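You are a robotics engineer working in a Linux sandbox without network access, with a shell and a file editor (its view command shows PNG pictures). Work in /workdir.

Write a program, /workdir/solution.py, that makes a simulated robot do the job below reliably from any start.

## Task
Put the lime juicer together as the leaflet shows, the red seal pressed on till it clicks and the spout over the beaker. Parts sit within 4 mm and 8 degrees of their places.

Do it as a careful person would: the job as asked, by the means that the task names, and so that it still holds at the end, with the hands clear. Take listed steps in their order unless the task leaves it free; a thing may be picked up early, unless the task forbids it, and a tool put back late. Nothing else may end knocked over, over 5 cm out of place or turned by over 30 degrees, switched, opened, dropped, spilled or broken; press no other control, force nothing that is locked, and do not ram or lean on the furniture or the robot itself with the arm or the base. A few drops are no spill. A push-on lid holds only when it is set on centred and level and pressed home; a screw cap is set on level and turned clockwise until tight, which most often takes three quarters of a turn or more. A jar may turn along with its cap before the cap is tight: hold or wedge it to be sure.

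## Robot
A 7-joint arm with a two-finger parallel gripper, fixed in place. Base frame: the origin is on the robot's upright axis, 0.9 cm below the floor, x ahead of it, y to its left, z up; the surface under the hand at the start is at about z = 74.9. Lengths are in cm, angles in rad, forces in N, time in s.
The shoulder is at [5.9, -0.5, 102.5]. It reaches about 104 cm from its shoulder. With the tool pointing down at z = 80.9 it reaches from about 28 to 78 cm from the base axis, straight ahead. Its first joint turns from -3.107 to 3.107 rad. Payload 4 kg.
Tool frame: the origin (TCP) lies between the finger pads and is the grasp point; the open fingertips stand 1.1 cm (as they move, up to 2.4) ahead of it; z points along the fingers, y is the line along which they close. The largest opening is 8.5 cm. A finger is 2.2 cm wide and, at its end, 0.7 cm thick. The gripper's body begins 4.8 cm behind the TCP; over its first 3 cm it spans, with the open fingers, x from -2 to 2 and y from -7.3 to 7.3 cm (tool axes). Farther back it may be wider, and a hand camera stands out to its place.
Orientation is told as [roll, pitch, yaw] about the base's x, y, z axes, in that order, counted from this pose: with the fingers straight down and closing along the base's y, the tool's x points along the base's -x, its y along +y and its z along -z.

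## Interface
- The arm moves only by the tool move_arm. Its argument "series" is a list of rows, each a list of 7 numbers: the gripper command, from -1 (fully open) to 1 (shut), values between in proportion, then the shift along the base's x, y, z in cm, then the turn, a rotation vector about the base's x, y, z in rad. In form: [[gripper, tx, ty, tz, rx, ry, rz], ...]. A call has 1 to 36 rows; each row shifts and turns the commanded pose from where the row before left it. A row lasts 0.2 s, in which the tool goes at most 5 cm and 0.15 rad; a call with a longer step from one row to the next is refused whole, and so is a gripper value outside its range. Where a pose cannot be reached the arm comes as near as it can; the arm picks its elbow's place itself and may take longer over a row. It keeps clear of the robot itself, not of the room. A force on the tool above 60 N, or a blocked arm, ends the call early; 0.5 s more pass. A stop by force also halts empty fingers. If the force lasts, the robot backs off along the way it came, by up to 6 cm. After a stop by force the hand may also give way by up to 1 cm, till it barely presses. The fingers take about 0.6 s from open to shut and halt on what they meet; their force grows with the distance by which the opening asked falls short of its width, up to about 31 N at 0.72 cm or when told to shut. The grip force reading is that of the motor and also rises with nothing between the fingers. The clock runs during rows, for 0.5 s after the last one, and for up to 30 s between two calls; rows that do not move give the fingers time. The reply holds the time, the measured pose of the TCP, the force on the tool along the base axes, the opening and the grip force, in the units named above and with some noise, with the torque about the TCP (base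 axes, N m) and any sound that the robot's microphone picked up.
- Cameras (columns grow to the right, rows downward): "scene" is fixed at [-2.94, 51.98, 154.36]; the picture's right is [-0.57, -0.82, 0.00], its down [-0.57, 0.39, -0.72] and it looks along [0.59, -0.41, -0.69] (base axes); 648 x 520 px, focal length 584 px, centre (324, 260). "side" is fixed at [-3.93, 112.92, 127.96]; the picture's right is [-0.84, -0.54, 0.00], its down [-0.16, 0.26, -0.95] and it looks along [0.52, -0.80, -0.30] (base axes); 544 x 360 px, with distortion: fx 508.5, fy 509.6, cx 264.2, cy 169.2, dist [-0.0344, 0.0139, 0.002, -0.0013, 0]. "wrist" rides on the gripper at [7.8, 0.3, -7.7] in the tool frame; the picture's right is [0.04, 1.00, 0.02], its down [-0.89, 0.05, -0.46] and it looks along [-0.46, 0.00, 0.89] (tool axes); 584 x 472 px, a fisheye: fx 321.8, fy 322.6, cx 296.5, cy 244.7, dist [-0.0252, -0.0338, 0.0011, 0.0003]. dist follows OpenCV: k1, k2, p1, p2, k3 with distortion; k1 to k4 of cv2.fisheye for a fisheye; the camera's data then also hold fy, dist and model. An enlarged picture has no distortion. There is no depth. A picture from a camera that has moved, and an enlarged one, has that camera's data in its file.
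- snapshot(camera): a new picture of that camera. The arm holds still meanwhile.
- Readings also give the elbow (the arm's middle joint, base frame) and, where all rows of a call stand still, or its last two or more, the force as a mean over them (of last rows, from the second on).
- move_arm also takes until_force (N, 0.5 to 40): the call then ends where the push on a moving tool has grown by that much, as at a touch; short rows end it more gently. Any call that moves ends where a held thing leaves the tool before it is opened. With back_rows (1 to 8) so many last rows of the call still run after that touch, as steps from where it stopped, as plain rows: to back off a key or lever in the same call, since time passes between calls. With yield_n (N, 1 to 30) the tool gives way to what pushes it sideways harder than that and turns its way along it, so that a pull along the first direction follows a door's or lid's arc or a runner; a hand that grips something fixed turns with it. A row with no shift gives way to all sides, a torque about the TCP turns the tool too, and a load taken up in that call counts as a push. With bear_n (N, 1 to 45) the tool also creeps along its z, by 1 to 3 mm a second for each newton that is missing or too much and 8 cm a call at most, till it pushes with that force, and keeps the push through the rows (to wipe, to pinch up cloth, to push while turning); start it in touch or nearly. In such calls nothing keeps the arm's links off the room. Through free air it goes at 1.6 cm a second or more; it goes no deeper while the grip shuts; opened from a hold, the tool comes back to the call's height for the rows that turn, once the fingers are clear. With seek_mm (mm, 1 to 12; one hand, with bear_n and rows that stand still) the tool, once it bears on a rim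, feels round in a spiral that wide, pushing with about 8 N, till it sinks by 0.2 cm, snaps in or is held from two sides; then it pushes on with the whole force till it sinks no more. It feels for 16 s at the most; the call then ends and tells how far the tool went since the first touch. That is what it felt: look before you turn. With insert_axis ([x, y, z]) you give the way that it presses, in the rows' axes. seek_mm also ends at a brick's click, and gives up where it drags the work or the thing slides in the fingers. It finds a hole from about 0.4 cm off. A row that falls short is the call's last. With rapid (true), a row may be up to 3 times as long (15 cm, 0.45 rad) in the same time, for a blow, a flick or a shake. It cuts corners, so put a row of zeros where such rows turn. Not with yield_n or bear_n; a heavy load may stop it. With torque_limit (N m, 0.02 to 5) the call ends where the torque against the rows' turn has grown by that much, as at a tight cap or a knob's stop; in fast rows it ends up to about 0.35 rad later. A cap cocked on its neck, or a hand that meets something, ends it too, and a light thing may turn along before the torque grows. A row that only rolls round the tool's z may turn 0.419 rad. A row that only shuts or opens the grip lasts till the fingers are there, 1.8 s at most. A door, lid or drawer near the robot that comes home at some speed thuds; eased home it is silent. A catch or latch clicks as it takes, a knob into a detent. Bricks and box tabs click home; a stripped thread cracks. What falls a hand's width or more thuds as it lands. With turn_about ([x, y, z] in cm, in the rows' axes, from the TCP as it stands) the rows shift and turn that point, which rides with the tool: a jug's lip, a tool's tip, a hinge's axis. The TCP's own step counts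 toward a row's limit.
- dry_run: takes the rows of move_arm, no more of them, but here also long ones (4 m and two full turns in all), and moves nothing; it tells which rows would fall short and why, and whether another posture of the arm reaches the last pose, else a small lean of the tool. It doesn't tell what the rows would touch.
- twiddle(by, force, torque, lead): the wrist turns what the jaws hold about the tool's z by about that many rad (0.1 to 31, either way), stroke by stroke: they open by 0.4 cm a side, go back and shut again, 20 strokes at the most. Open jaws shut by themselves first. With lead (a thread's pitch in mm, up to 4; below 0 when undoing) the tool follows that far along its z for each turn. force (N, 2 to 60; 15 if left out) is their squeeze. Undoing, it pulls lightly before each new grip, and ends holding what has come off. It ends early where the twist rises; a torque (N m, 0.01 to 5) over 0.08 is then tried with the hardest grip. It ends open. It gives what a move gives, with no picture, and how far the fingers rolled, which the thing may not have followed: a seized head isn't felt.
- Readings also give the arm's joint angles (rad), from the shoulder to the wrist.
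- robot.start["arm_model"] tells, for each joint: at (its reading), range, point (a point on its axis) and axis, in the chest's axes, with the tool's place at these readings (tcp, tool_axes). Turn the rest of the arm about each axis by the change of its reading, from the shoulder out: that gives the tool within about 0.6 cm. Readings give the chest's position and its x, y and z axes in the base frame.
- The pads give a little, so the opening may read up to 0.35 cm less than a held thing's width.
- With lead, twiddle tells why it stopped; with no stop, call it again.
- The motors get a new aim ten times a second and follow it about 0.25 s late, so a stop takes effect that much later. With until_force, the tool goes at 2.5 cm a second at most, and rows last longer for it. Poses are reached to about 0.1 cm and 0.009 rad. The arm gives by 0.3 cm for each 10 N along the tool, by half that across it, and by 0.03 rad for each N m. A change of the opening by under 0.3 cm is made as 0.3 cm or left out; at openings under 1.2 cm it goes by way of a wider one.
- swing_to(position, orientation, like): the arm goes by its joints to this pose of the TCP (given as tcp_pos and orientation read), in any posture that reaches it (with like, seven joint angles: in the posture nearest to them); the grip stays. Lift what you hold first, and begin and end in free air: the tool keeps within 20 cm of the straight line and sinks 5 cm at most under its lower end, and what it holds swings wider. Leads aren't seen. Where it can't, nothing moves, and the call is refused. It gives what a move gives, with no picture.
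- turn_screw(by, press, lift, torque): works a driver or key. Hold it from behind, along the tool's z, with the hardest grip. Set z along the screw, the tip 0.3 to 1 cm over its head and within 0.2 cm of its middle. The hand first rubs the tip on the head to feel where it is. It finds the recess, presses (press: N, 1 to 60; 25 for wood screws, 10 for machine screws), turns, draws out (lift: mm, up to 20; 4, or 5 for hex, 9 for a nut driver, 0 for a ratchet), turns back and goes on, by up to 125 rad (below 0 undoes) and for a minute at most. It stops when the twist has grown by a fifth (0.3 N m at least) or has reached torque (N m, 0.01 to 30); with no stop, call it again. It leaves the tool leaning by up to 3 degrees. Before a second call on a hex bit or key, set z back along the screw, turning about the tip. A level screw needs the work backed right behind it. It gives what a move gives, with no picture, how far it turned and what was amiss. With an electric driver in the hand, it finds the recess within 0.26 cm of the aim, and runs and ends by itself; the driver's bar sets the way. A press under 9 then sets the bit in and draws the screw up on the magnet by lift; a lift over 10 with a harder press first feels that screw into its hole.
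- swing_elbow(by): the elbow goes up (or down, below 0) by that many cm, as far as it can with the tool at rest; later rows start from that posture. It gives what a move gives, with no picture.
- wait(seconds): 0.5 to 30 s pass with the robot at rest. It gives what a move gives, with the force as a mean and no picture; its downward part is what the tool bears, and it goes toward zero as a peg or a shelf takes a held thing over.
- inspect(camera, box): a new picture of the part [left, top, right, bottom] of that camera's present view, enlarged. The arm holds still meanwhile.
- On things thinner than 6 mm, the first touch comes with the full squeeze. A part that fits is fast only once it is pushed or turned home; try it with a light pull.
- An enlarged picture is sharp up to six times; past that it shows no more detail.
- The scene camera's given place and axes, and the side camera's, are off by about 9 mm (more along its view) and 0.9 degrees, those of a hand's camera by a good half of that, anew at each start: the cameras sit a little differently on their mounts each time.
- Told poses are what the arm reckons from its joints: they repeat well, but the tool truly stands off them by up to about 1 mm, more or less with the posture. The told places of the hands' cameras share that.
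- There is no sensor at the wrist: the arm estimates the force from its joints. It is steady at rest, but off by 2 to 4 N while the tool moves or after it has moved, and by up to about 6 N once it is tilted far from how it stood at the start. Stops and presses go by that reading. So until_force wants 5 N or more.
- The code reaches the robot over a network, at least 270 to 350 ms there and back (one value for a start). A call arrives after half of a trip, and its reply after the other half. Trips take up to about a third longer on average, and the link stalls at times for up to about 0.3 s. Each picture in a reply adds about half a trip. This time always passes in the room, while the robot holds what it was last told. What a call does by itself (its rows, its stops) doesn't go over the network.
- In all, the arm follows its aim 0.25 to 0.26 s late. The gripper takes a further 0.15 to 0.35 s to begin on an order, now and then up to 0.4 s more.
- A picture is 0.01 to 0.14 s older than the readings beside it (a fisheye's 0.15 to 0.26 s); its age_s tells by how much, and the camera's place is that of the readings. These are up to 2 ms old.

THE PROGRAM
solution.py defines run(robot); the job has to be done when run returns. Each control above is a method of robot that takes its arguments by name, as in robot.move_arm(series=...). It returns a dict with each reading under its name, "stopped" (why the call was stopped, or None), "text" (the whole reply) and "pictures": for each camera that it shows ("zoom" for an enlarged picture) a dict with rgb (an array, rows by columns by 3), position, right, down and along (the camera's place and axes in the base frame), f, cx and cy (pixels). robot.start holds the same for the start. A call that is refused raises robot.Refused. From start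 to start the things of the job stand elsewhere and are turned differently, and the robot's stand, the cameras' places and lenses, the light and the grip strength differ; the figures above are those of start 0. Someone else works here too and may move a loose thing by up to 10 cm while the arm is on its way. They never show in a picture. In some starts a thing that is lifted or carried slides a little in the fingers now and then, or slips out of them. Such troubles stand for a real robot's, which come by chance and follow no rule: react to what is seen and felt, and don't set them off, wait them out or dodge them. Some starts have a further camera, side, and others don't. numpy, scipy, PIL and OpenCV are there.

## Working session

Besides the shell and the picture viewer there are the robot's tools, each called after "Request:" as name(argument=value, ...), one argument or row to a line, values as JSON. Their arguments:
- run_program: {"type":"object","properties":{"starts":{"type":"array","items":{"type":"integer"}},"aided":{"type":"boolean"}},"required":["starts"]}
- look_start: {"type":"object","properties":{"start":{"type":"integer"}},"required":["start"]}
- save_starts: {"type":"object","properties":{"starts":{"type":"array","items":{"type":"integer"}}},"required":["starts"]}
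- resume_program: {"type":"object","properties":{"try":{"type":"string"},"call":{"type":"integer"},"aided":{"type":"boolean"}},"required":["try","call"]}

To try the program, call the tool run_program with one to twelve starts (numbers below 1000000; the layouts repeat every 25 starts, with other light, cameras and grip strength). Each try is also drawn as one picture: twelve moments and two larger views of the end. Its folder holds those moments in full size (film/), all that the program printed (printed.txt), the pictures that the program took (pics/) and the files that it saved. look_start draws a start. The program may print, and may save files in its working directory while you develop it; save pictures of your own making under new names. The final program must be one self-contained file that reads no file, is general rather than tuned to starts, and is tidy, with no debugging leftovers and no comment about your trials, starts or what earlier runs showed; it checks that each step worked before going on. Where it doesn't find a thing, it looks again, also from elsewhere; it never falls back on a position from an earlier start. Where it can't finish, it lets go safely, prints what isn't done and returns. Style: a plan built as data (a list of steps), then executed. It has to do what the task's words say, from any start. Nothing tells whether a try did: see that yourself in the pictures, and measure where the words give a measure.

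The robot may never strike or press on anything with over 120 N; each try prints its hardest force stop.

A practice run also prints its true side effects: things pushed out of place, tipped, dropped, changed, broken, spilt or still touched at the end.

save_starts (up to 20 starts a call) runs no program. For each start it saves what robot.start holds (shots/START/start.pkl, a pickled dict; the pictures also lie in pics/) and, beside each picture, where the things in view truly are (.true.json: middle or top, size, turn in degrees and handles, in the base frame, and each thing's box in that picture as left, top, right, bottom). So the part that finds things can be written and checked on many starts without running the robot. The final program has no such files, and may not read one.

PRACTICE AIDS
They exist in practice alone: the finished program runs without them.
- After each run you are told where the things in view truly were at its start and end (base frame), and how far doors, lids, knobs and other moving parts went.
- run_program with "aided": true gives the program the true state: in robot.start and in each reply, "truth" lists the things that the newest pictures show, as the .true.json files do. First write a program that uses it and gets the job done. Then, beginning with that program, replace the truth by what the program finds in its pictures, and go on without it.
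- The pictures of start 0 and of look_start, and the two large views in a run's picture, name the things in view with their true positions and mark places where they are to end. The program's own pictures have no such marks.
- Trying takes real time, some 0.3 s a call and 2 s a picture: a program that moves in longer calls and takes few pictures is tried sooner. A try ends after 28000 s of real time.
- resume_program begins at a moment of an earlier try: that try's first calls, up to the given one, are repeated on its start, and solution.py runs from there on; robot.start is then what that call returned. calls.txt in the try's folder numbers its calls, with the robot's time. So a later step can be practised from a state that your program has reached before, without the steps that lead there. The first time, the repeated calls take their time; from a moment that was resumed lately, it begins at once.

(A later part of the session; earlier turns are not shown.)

Request:
run_program(
  starts=[100,101,117],
  aided=true,
)

```text
start 100: the program ran to its end; ended at 48 s after 24 calls; force stops 0; side effects: none; picture: runs/008_start100/film.png
truly, at the start (base frame, cm): juicer base middle [67.7, -1.2, 83.1], turned 114.0 degrees; juice beaker middle [50.4, -0.2, 79.1], turned -177.0 degrees; juice bowl middle [42.5, 28.3, 76.9], turned 133.0 degrees; pulp sieve middle [53.7, -40.4, 76.4], turned -77.0 degrees; drive coupling middle [70.2, -20.6, 76.4], turned 0.0 degrees; reamer cone middle [51.6, -20.5, 77.1], turned 31.0 degrees; splash guard middle [71.1, -34.7, 77.3], turned 117.0 degrees; juicer lid middle [62.8, 29.0, 76.6], turned 179.0 degrees; shaft seal middle [43.1, 13.9, 75.3], turned -72.0 degrees
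truly, at the end (base frame, cm): juicer base middle [67.7, -1.2, 83.1], turned 114.0 degrees; juice beaker middle [50.4, -0.2, 79.1], turned -177.0 degrees; juice bowl middle [42.5, 28.3, 76.9], turned 133.0 degrees; pulp sieve middle [53.7, -40.4, 76.4], turned -77.0 degrees; drive coupling middle [70.2, -20.6, 76.4], turned 0.0 degrees; reamer cone middle [51.6, -20.5, 77.1], turned 31.0 degrees; splash guard middle [71.1, -34.7, 77.3], turned 117.0 degrees; juicer lid middle [62.8, 29.0, 76.6], turned 179.0 degrees; shaft seal middle [43.1, 13.9, 75.3], turned -72.0 degrees; leaflet middle [96.6, 27.7, 87.7], turned -84.0 degrees

start 101: the program ran to its end; ended at 46 s after 24 calls; force stops 0; side effects: none; picture: runs/008_start101/film.png
truly, at the start (base frame, cm): juicer base middle [59.9, -0.7, 81.8], turned -180.0 degrees; juice beaker middle [40.3, -6.9, 77.9], turned 31.0 degrees; juice bowl middle [40.3, 29.0, 75.8], turned -4.0 degrees; pulp sieve middle [59.6, 22.5, 75.3], turned -158.0 degrees; drive coupling middle [40.7, 9.8, 75.3], turned -177.0 degrees; reamer cone middle [44.9, 5.8, 76.0], turned 132.0 degrees; splash guard middle [46.3, -40.2, 76.2], turned -100.0 degrees; juicer lid middle [52.4, -22.4, 75.5], turned -19.0 degrees; shaft seal middle [35.2, -16.5, 74.2], turned -15.0 degrees
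truly, at the end (base frame, cm): juicer base middle [59.9, -0.7, 81.8], turned -180.0 degrees; juice beaker middle [40.3, -6.9, 77.9], turned 31.0 degrees; juice bowl middle [40.3, 29.0, 75.8], turned -4.0 degrees; pulp sieve middle [59.6, 22.5, 75.3], turned -158.0 degrees; drive coupling middle [40.7, 9.8, 75.3], turned -177.0 degrees; reamer cone middle [44.9, 5.8, 76.0], turned 132.0 degrees; splash guard middle [46.3, -40.2, 76.2], turned -100.0 degrees; juicer lid middle [52.4, -22.4, 75.5], turned -19.0 degrees; shaft seal middle [35.2, -16.5, 74.2], turned -15.0 degrees; leaflet middle [88.8, 24.7, 87.9], turned -85.0 degrees

start 117: the program ran to its end; ended at 47 s after 24 calls; force stops 0; side effects: none; picture: runs/008_start117/film.png
truly, at the start (base frame, cm): juicer base middle [76.3, 0.6, 82.1], turned -81.0 degrees; juice beaker middle [43.7, 14.3, 78.3], turned -146.0 degrees; juice bowl middle [62.7, 37.2, 76.2], turned 91.0 degrees; pulp sieve middle [44.5, 29.6, 75.7], turned -108.0 degrees; drive coupling middle [64.3, -11.8, 75.8], turned -123.0 degrees; reamer cone middle [47.4, 6.7, 76.4], turned -169.0 degrees; splash guard middle [54.2, -3.3, 76.6], turned 151.0 degrees; juicer lid middle [62.3, -31.6, 75.9], turned 84.0 degrees; shaft seal middle [40.6, 7.7, 74.7], turned -68.0 degrees
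truly, at the end (base frame, cm): juicer base middle [76.3, 0.6, 82.1], turned -81.0 degrees; juice beaker middle [43.7, 14.3, 78.3], turned -146.0 degrees; juice bowl middle [62.7, 37.2, 76.2], turned 91.0 degrees; pulp sieve middle [44.5, 29.6, 75.7], turned -108.0 degrees; drive coupling middle [64.3, -11.8, 75.8], turned -123.0 degrees; reamer cone middle [47.4, 6.7, 76.4], turned -169.0 degrees; splash guard middle [54.2, -3.3, 76.6], turned 151.0 degrees; juicer lid middle [62.3, -31.6, 75.9], turned 84.0 degrees; shaft seal middle [40.6, 7.7, 74.7], turned -68.0 degrees; leaflet middle [93.5, 32.9, 86.5], turned -85.0 degrees
```

```bash
cd /workdir; cat runs/*_start117/debug.txt | cut -c1-200; df -h /workdir | tail -1; du -sh runs
```

```text
   #1 move_ 1  t 0.9 [ 31.26  33.73 112.03] F [-0.3 -0.7  1.2] w 8.52 q3 -0.002
   #2 swing 0  t 8.3 [ 38.16  30.03 114.02] F [-1.8  0.   0.5] w 8.52 q3 0.086
   #3 move_ 3  t 9.7 [ 38.17  29.92 113.99] F [-1.4 -0.1  0.1] w 8.52 q3 0.087
   #5 move_ 8  t 12.7 [ 59.53  19.57 113.96] F [ 1.3 -0.4 -0.7] w 8.52 q3 0.166
   #7 move_ 8  t 15.7 [ 45.96   0.04 114.02] F [1.4 1.4 0. ] w 8.52 q3 0.293
   #9 move_ 8  t 18.6 [ 59.64 -19.59 114.09] F [ 1.3 -0.1 -1.1] w 8.52 q3 0.461
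   #11 move_ 8  t 21.6 [ 40.75 -35.79 113.98] F [ 0.7 -1.4 -1. ] w 8.52 q3 0.641
VIEW 0 0.3 36 [  0.06  65.76 111.11  -0.     0.25   0.  ] 0.057381391525268555
   #13 move_ 16  t 26.2 [ 71.61   3.72 111.  ] F [-0.6  0.4 -0.6] w 8.52 q3 0.379
VIEW -1.0 0.55 30 [  0.1   66.92 103.78  -0.85   0.55  -0.  ] 0.05973958969116211
   #15 move_ 9  t 29.4 [ 72.54   6.92 103.8 ] F [ 1.   2.4 -0.9] w 8.52 q3 0.74
VIEW -2.0 0.1 17 [ 0.04 69.3  91.68 -1.98 -0.2   0.  ] 0.06468057632446289
   #17 move_ 13  t 33.5 [75.23  2.51 91.62] F [ 0.3  0.1 -0.9] w 8.52 q3 0.515
VIEW 0 -0.05 17 [ 0.06 65.99 92.81 -0.    0.1  -0.  ] 0.06543397903442383
   #19 move_ 22  t 39.4 [71.82  3.76 92.9 ] F [ 1.8 -0.1  0.7] w 8.52 q3 0.377
VIEW 1.0 0.55 19 [ 0.02 67.29 92.8   0.84  0.55 -0.  ] 0.07975268363952637
   #21 move_ 9  t 42.6 [73.31  1.1  92.8 ] F [-0.7  2.  -0.9] w 8.52 q3 -0.089
VIEW 2.0 0 30 [  0.19  66.41 101.63   1.86  -0.2    0.  ] 0.06654477119445801
   #23 move_ 13  t 46.7 [ 71.16  12.61 101.57] F [ 0.8 -0.3  0. ] w 8.52 q3 0.075
/dev/vda        252G  1.9G   80G   3% /
373M	runs
```

```bash
cd /workdir && ls && ls dev dev/src runs && cat dev/src/p1_shapes.py
```

```text
dev
mont.py
pics
runs
shots
solution.py
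start0
dev:
__pycache__
ba.py
basic.py
capture.py
geomfit.py
gshapes.py
harness.py
src
tools.py

dev/src:
p1_shapes.py
p2_vision.py
p4_arm.py

runs:
003_start0
004_start1
005_start11
006_start11
007_start11
008_start100
008_start101
008_start117
"""Puts the lime juicer together as its leaflet shows.

The hand camera finds each thing by matching its edges to a model of its shape.
Each step of PLAN picks one part, measures how it sits in the fingers, sets it
on its seat and looks whether it sits there. Units: cm, rad, N.
"""
from dataclasses import dataclass, replace

import cv2
import numpy as np
from scipy.ndimage import gaussian_filter1d
from scipy.spatial.transform import Rotation

# ---------------------------------------------------------------- poses

UP = np.array([0.0, 0.0, 1.0])
FLIP = np.diag([1.0, -1.0, -1.0])
FAR = 4.0  # clearances are counted up to this distance


def pose(position=(0, 0, 0), turn=(0, 0, 0)):
    """4 x 4 matrix from a position and a rotation vector."""
    matrix = np.eye(4)
    matrix[:3, :3] = Rotation.from_rotvec(turn).as_matrix()
    matrix[:3, 3] = position
    return matrix


def spin(angle):
    return pose(turn=UP * angle)


def raised(matrix, height):
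    return pose(UP * height) @ matrix


def apply(matrix, points):
    return points @ matrix[:3, :3].T + matrix[:3, 3]


def unapply(matrix, points):
    return (points - matrix[:3, 3]) @ matrix[:3, :3]


def unit(vectors):
    return vectors / (np.linalg.norm(vectors, axis=-1, keepdims=True) + 1e-12)


def wrap(angle, period=2 * np.pi):
    return (angle + period / 2) % period - period / 2


def yaw_of(matrix):
    return np.arctan2(matrix[1, 0], matrix[0, 0])


def tilt_of(matrix):
    return np.arccos(np.clip(matrix[2, 2], -1, 1))


def turn_between(start, end):
    return Rotation.from_matrix(end[:3, :3] @ start[:3, :3].T).as_rotvec()


def hand_pose(position, heading, lean, roll=0.0):
    """Tool pose with the camera's side toward `heading` and the fingers leaning that way."""
    matrix = pose(position)
    matrix[:3, :3] = Rotation.from_euler("ZYX", [heading, -lean, roll]).as_matrix() @ FLIP
    return matrix


def hand_angles(matrix):
    """Heading, lean and roll of a tool pose."""
    return Rotation.from_matrix(matrix[:3, :3] @ FLIP).as_euler("ZYX") * [1, -1, 1]


def circle(radius, height, angles):
    return np.c_[radius * np.cos(angles), radius * np.sin(angles), np.full(len(angles), height)]


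# ---------------------------------------------------------------- shapes
# An edge sample is four vectors: its point, its tangent and the two faces that leave it.


def line_samples(start, end, face_a, face_b):
    count = int(np.clip(np.linalg.norm(end - start) / 0.22, 1, 14))
    share = (np.arange(count)[:, None] + 0.5) / count
    return np.stack(np.broadcast_arrays(start + share * (end - start), unit(end - start), face_a, face_b), 1)


class Round:
    """A closed profile of (radius, height) corners, swept round an upright axis."""

    CELL = 0.02

    def __init__(self, profile, at=(0, 0), notch=0.0, smooth=(), opaque=True):
        self.profile = np.array(profile, float)
        self.at = np.array([*at, 0.0])
        self.notch, self.smooth, self.opaque = notch, smooth, opaque
        self.origin = np.array([-0.2, self.profile[:, 1].min() - 0.2])
        columns, rows = ((self.profile.max(0) + FAR - self.origin) / self.CELL).astype(int)
        corners = np.where((self.profile == 0) & [True, False], self.origin, self.profile)
        section = np.zeros((rows, columns), np.uint8)
        cv2.fillPoly(section, [np.round((corners - self.origin) / self.CELL).astype(np.int32)], 1)
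        self.core = cv2.erode(section, np.ones((5, 5), np.uint8)) > 0
        with_underside = np.maximum.accumulate(section[::-1])[::-1]
        self.gaps = cv2.distanceTransform(1 - with_underside, cv2.DIST_L2, 5) * self.CELL

    def radius(self, x, y):
        radius = np.hypot(x, y)
        return np.where(x > radius * np.cos(self.notch), 99, radius) if self.notch else radius

    def look_up(self, table, points):
        radius = self.radius(points[..., 0] - self.at[0], points[..., 1] - self.at[1])
        column = np.clip((radius - self.origin[0]) / self.CELL + 0.5, 0, table.shape[1] - 1)
        row = np.clip((points[..., 2] - self.origin[1]) / self.CELL + 0.5, 0, table.shape[0] - 1)
        return table[row.astype(int), column.astype(int)]

    def contains(self, points):
        return self.look_up(self.core, points)

    def gap(self, points):
        """Distance to the solid or to the space right under it."""
        return self.look_up(self.gaps, points)

    def corners(self):
        return zip(np.roll(self.profile, 1, 0), self.profile, np.roll(self.profile, -1, 0))

    def edges(self, eye):
        eye = eye - self.at
        for index, (before, here, after) in enumerate(self.corners()):
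            if here[0] > 0 and index not in self.smooth:
                count = int(np.clip(here[0] * 22, 20, 72))
                angles = self.notch + (np.arange(count) + 0.5) / count * 2 * (np.pi - self.notch)
                ring = circle(*here, angles)
                yield np.stack([ring + self.at, circle(1, 0, angles + np.pi / 2),
                                circle(*before, angles) - ring, circle(*after, angles) - ring], 1)
            run, rise = after - here
            if abs(rise) < 0.25 or here[0] + after[0] == 0 or index in self.smooth:
                continue
            grazing = (here[0] - run / rise * (here[1] - eye[2])) / (np.hypot(*eye[:2]) + 1e-9)
            sides = [self.notch, -self.notch] if self.notch else []
            if abs(grazing) < 1:
                sides += list(np.arctan2(eye[1], eye[0]) + np.arccos(grazing) * np.array([1, -1]))
            for start, end in zip(circle(*here, np.array(sides)), circle(*after, np.array(sides))):
                inward = -start * [1, 1, 0]
                yield line_samples(start + self.at, end + self.at, inward, inward)


class Hexagon(Round):
    """The profile's radius is the distance to the flats, one of which faces +x."""

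    def radius(self, x, y):
        return np.maximum(abs(x), 0.5 * abs(x) + 0.866 * abs(y))

    def outline(self, radius, height):
        return circle(radius / 0.866, height, np.radians(np.arange(30, 390, 60)))

    def edges(self, eye):
        for corners in self.corners():
            if corners[1][0] == 0:
                continue
            before, here, after = (self.outline(*corner) + self.at for corner in corners)
            for k in range(-1, len(here) - 1):
                faces = [(other[k] + other[k + 1] - here[k] - here[k + 1]) / 2 for other in (before, after)]
                yield line_samples(here[k], here[k + 1], *faces)
                if abs(after[k, 2] - here[k, 2]) > 0.25:
                    yield line_samples(here[k], after[k], here[k - 1] - here[k], here[k + 1] - here[k])


class Block(Hexagon):
    """A box that is longer along x than along y."""

    def __init__(self, x, y, z):
        half = (y[1] - y[0]) / 2
        self.stretch = (x[1] - x[0]) / 2 - half
        super().__init__([(0, z[0]), (half, z[0]), (half, z[1]), (0, z[1])], (np.mean(x), np.mean(y)))

    def radius(self, x, y):
        return np.maximum(abs(x) - self.stretch, abs(y))

    def outline(self, radius, height):
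        return np.array([[1, 1, 1], [-1, 1, 1], [-1, -1, 1], [1, -1, 1]]) * [radius + self.stretch, radius, height]


class Ribs(Round):
    """Twelve ribs whose crests follow the profile, one of them toward +x."""

    def radius(self, x, y):
        return np.hypot(x, y) / (1 - 0.17 * abs(np.sin(6 * np.arctan2(y, x))))

    def edges(self, eye):
        angles = np.arange(12) * np.pi / 6
        for _, here, after in self.corners():
            if here[0] * after[0] > 0:
                crests = circle(*here, angles)
                grooves = [circle(0.85 * here[0], here[1], angles + side * np.pi / 12) - crests for side in (1, -1)]
                for rib in zip(crests, circle(*after, angles), *grooves):
                    yield line_samples(*rib)


class Card:
    """The leaflet: a card that stands on the y axis and leans toward +x."""

    HALF, DEPTH, HEIGHT = 21.5, 18.6, 27.2
    opaque = True

    def __init__(self):
        self.slope = np.array([self.DEPTH, 0, self.HEIGHT])
        self.across = np.array([0, self.HALF, 0])
        self.normal = unit(np.array([-self.HEIGHT, 0, self.DEPTH]))

    def gap(self, points):
        return np.maximum.reduce([points @ self.normal, abs(points[..., 1]) - self.HALF,
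                                  points[..., 2] - self.HEIGHT, points[..., 0] - self.DEPTH])

    def contains(self, points):
        return self.gap(points) < -0.3

    def edges(self, eye):
        corners = [self.across, -self.across, self.slope - self.across, self.slope + self.across]
        for k in range(-2, 2):
            face = corners[k + 2] - corners[k + 1]
            yield line_samples(corners[k], corners[k + 1], face, face)


class Shape:
    """A thing at its nominal size, standing on z = 0. `repeat` is the turn after which it looks the same."""

    def __init__(self, *solids, repeat=0.0):
        self.solids, self.repeat = solids, repeat
        self.points = self.edges(np.array([0, 0, 99.0]))[:, 0]
        self.low, self.high = self.points.min(0), self.points.max(0)
        self.radius, self.height = self.high[1], self.high[2]

    def edges(self, eye):
        return np.concatenate([samples for solid in self.solids for samples in solid.edges(eye)])


SHAPES = {
    "base": Shape(
        Round([(0, 0), (6.8, 0), (6.8, 1.3), (6.57, 1.38), (6.57, 12), (1.4, 12), (1.4, 13.15), (0, 13.15)]),
        Round([(6.15, 12), (6.58, 12), (6.58, 13.4), (6.3, 13.4), (6.15, 13.2)], notch=0.188),
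        Hexagon([(0, 13.15), (0.5, 13.15), (0.5, 16.3), (0.33, 16.6), (0, 16.6)]),
        Block((4, 14), (-3.8, 3.8), (0, 0.8)),
        Round([(2.95, 0.8), (3.4, 0.8), (3.4, 1.5), (3.1, 1.6), (2.95, 1.42)], at=(10.2, 0)),
        repeat=2 * np.pi),
    "beaker": Shape(Round([(0, 0.05), (2.8, 0.05), (2.8, 8.5), (2.67, 8.5), (2.67, 0.3), (0, 0.3)])),
    "seal": Shape(Round([(0.63, 0.08), (1.3, 0.08), (1.3, 0.79), (1.2, 0.9), (0.735, 0.9), (0.63, 0.79)])),
    "bowl": Shape(
        Round([(1.55, 0.12), (6, 0.12), (6, 4.17), (5.7, 4.17), (5.7, 0.4), (1.85, 0.4), (1.85, 2.58), (1.55, 2.58)]),
        Block((5.9, 9.38), (-0.95, 0.95), (0.2, 0.45)),
        Block((5.9, 9.38), (0.73, 0.95), (0.45, 1.35)),
        Block((5.9, 9.38), (-0.95, -0.73), (0.45, 1.35)),
        repeat=2 * np.pi),
    "sieve": Shape(Round([(2.1, 0), (5.4, 0), (5.55, 0.2), (5.55, 1.7), (6, 1.7), (6, 2), (5.55, 2), (5.55, 2.95),
                          (5.45, 3.1), (5.32, 3.1), (5.32, 0.2), (2.1, 0.2)])),
    "coupling": Shape(Hexagon([(0.535, 0.05), (1, 0.05), (1, 3), (0.85, 3.2), (0.535, 3.2)]), repeat=np.pi / 3),
    "cone": Shape(
        Round([(0, 0.03), (2.8, 0.03), (2.78, 0.7), (2.25, 1.97), (1.85, 2.9), (1.2, 3.87), (0, 4.5)],
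              smooth=(2, 3, 4, 5)),
        Ribs([(0, 0.95), (2.82, 0.95), (2.63, 1.97), (2.21, 2.9), (1.43, 3.87), (0.4, 4.5), (0, 4.5)]),
        repeat=np.pi / 6),
    "guard": Shape(Round([(5.7, 0.08), (6, 0.08), (6, 4.93), (5.7, 4.93)], opaque=False)),
    "lid": Shape(Round([(0, 0), (5.55, 0), (5.55, 0.65), (6.1, 0.65), (6.1, 0.96), (1.09, 1.38), (1.09, 2.6),
                        (1.29, 2.6), (1.29, 3.38), (1.15, 3.5), (0, 3.5)])),
    "leaflet": Shape(Card(), repeat=2 * np.pi),
}


@dataclass
class Body:
    """A shape at its place in the base frame."""

    name: str
    pose: np.ndarray
    scale: float

    @property
    def shape(self):
        return SHAPES[self.name]

    @property
    def position(self):
        return self.pose[:3, 3]

    @property
    def middle(self):
        return self.to_world(UP * self.shape.height / 2)

    @property
    def points(self):
        return self.to_world(self.shape.points)

    def at(self, matrix):
        return replace(self, pose=matrix)

    def to_world(self, points):
        return apply(self.pose, points * self.scale)

    def to_local(self, points):
        return unapply(self.pose, points) / self.scale

    def gap(self, points):
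        """Distance of each point from the body, FAR at the most."""
        local = self.to_local(points)
        near = ((local > self.shape.low - [FAR, FAR, 99]) & (local < self.shape.high + FAR)).all(-1)
        gaps = np.full(near.shape, FAR)
        gaps[near] = np.minimum.reduce([solid.gap(local[near]) for solid in self.shape.solids]) * self.scale
        return np.minimum(gaps, FAR)

    def hides(self, points, eye):
        """Which of the points lie behind the body, seen from the eye."""
        local = self.to_local(points)
        rays = unit(self.to_local(eye) - local)
        enter, leave = ray_spans(local, rays, self.shape.low - 0.1, self.shape.high + 0.1)
        hidden = leave > enter
        if hidden.any():
            stride = 1.0 if self.name == "leaflet" else 0.07
            steps = enter[hidden, None] + np.arange(0.04, (leave - enter)[hidden].max() + stride, stride)
            walk = (local[hidden, None] + steps[..., None] * rays[hidden, None]).astype(np.float32)
            hidden[hidden] = sum(solid.contains(walk).any(1) for solid in self.shape.solids if solid.opaque) > 0
        return hidden


def ray_spans(starts, rays, low, high):
    """Where each ray enters and leaves a box; it misses if it leaves first."""
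    rays = np.where(abs(rays) < 1e-9, 1e-9, rays)
    first, second = (low - starts) / rays, (high - starts) / rays
    return np.maximum(np.minimum(first, second).max(-1), 0), np.maximum(first, second).min(-1)


# ---------------------------------------------------------------- the hand

FULL_OPENING = 8.5
PAD_HALF_WIDTH = 1.1
LENS = np.array([8.1, 0.0, -7.7])  # about where the hand camera is, in the tool frame
HOUSING = [((-2, -4.3, -7.8), (2, 4.3, -4.8)), ((-3.9, -4.3, -14), (3.9, 4.3, -7.8)),
           ((-5.8, -2.5, -13.5), (-3.6, 2.5, -8.8)), ((4.5, -2.2, -13.2), (10.6, 2.2, -7.2)),
           ((3.9, -4.7, -18.5), (7.5, 4.7, -13.5)), ((-4.3, -4.3, -34), (4.3, 4.3, -14))]


def fingertip(opening):
    """How far the fingertips stand ahead of the TCP; the fingers swing on links."""
    return np.sqrt(5.75 ** 2 - (opening / 2 - 0.57) ** 2) - 3.3


def finger_boxes(opening):
    """Boxes (low, high) in the tool frame that hold the pads, the fingers and their links."""
    half, tip = opening / 2, fingertip(opening)
    pieces = [(1.1, half, half + 0.72, tip - 3.75, tip),
              (1.1, half + 0.72, half + 1.35, tip - 3.75, tip - 0.6),
              (1.95, half, half + 2.2, tip - 4.5, tip - 3.75),
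              (1.95, max(half - 1.2, 0), half + 3.1, tip - 5.7, tip - 4.5),
              (1.95, 0, min(half + 4.4, 7.3), tip - 7, tip - 5.7),
              (1.95, 0, 7.0, -9.5, tip - 7)]
    return [((-x, min(side * inner, side * outer), back), (x, max(side * inner, side * outer), front))
            for x, inner, outer, back, front in pieces for side in (1, -1)]


def box_points(boxes, spacing):
    """Points on the faces of the boxes."""
    clouds = []
    for low, high in boxes:
        axes = [np.linspace(a, b, int(np.ceil((b - a) / spacing)) + 1) for a, b in zip(low, high)]
        grid = np.stack(np.meshgrid(*axes), -1).reshape(-1, 3)
        clouds.append(grid[(np.isclose(grid, low) | np.isclose(grid, high)).any(1)])
    return np.concatenate(clouds)
```

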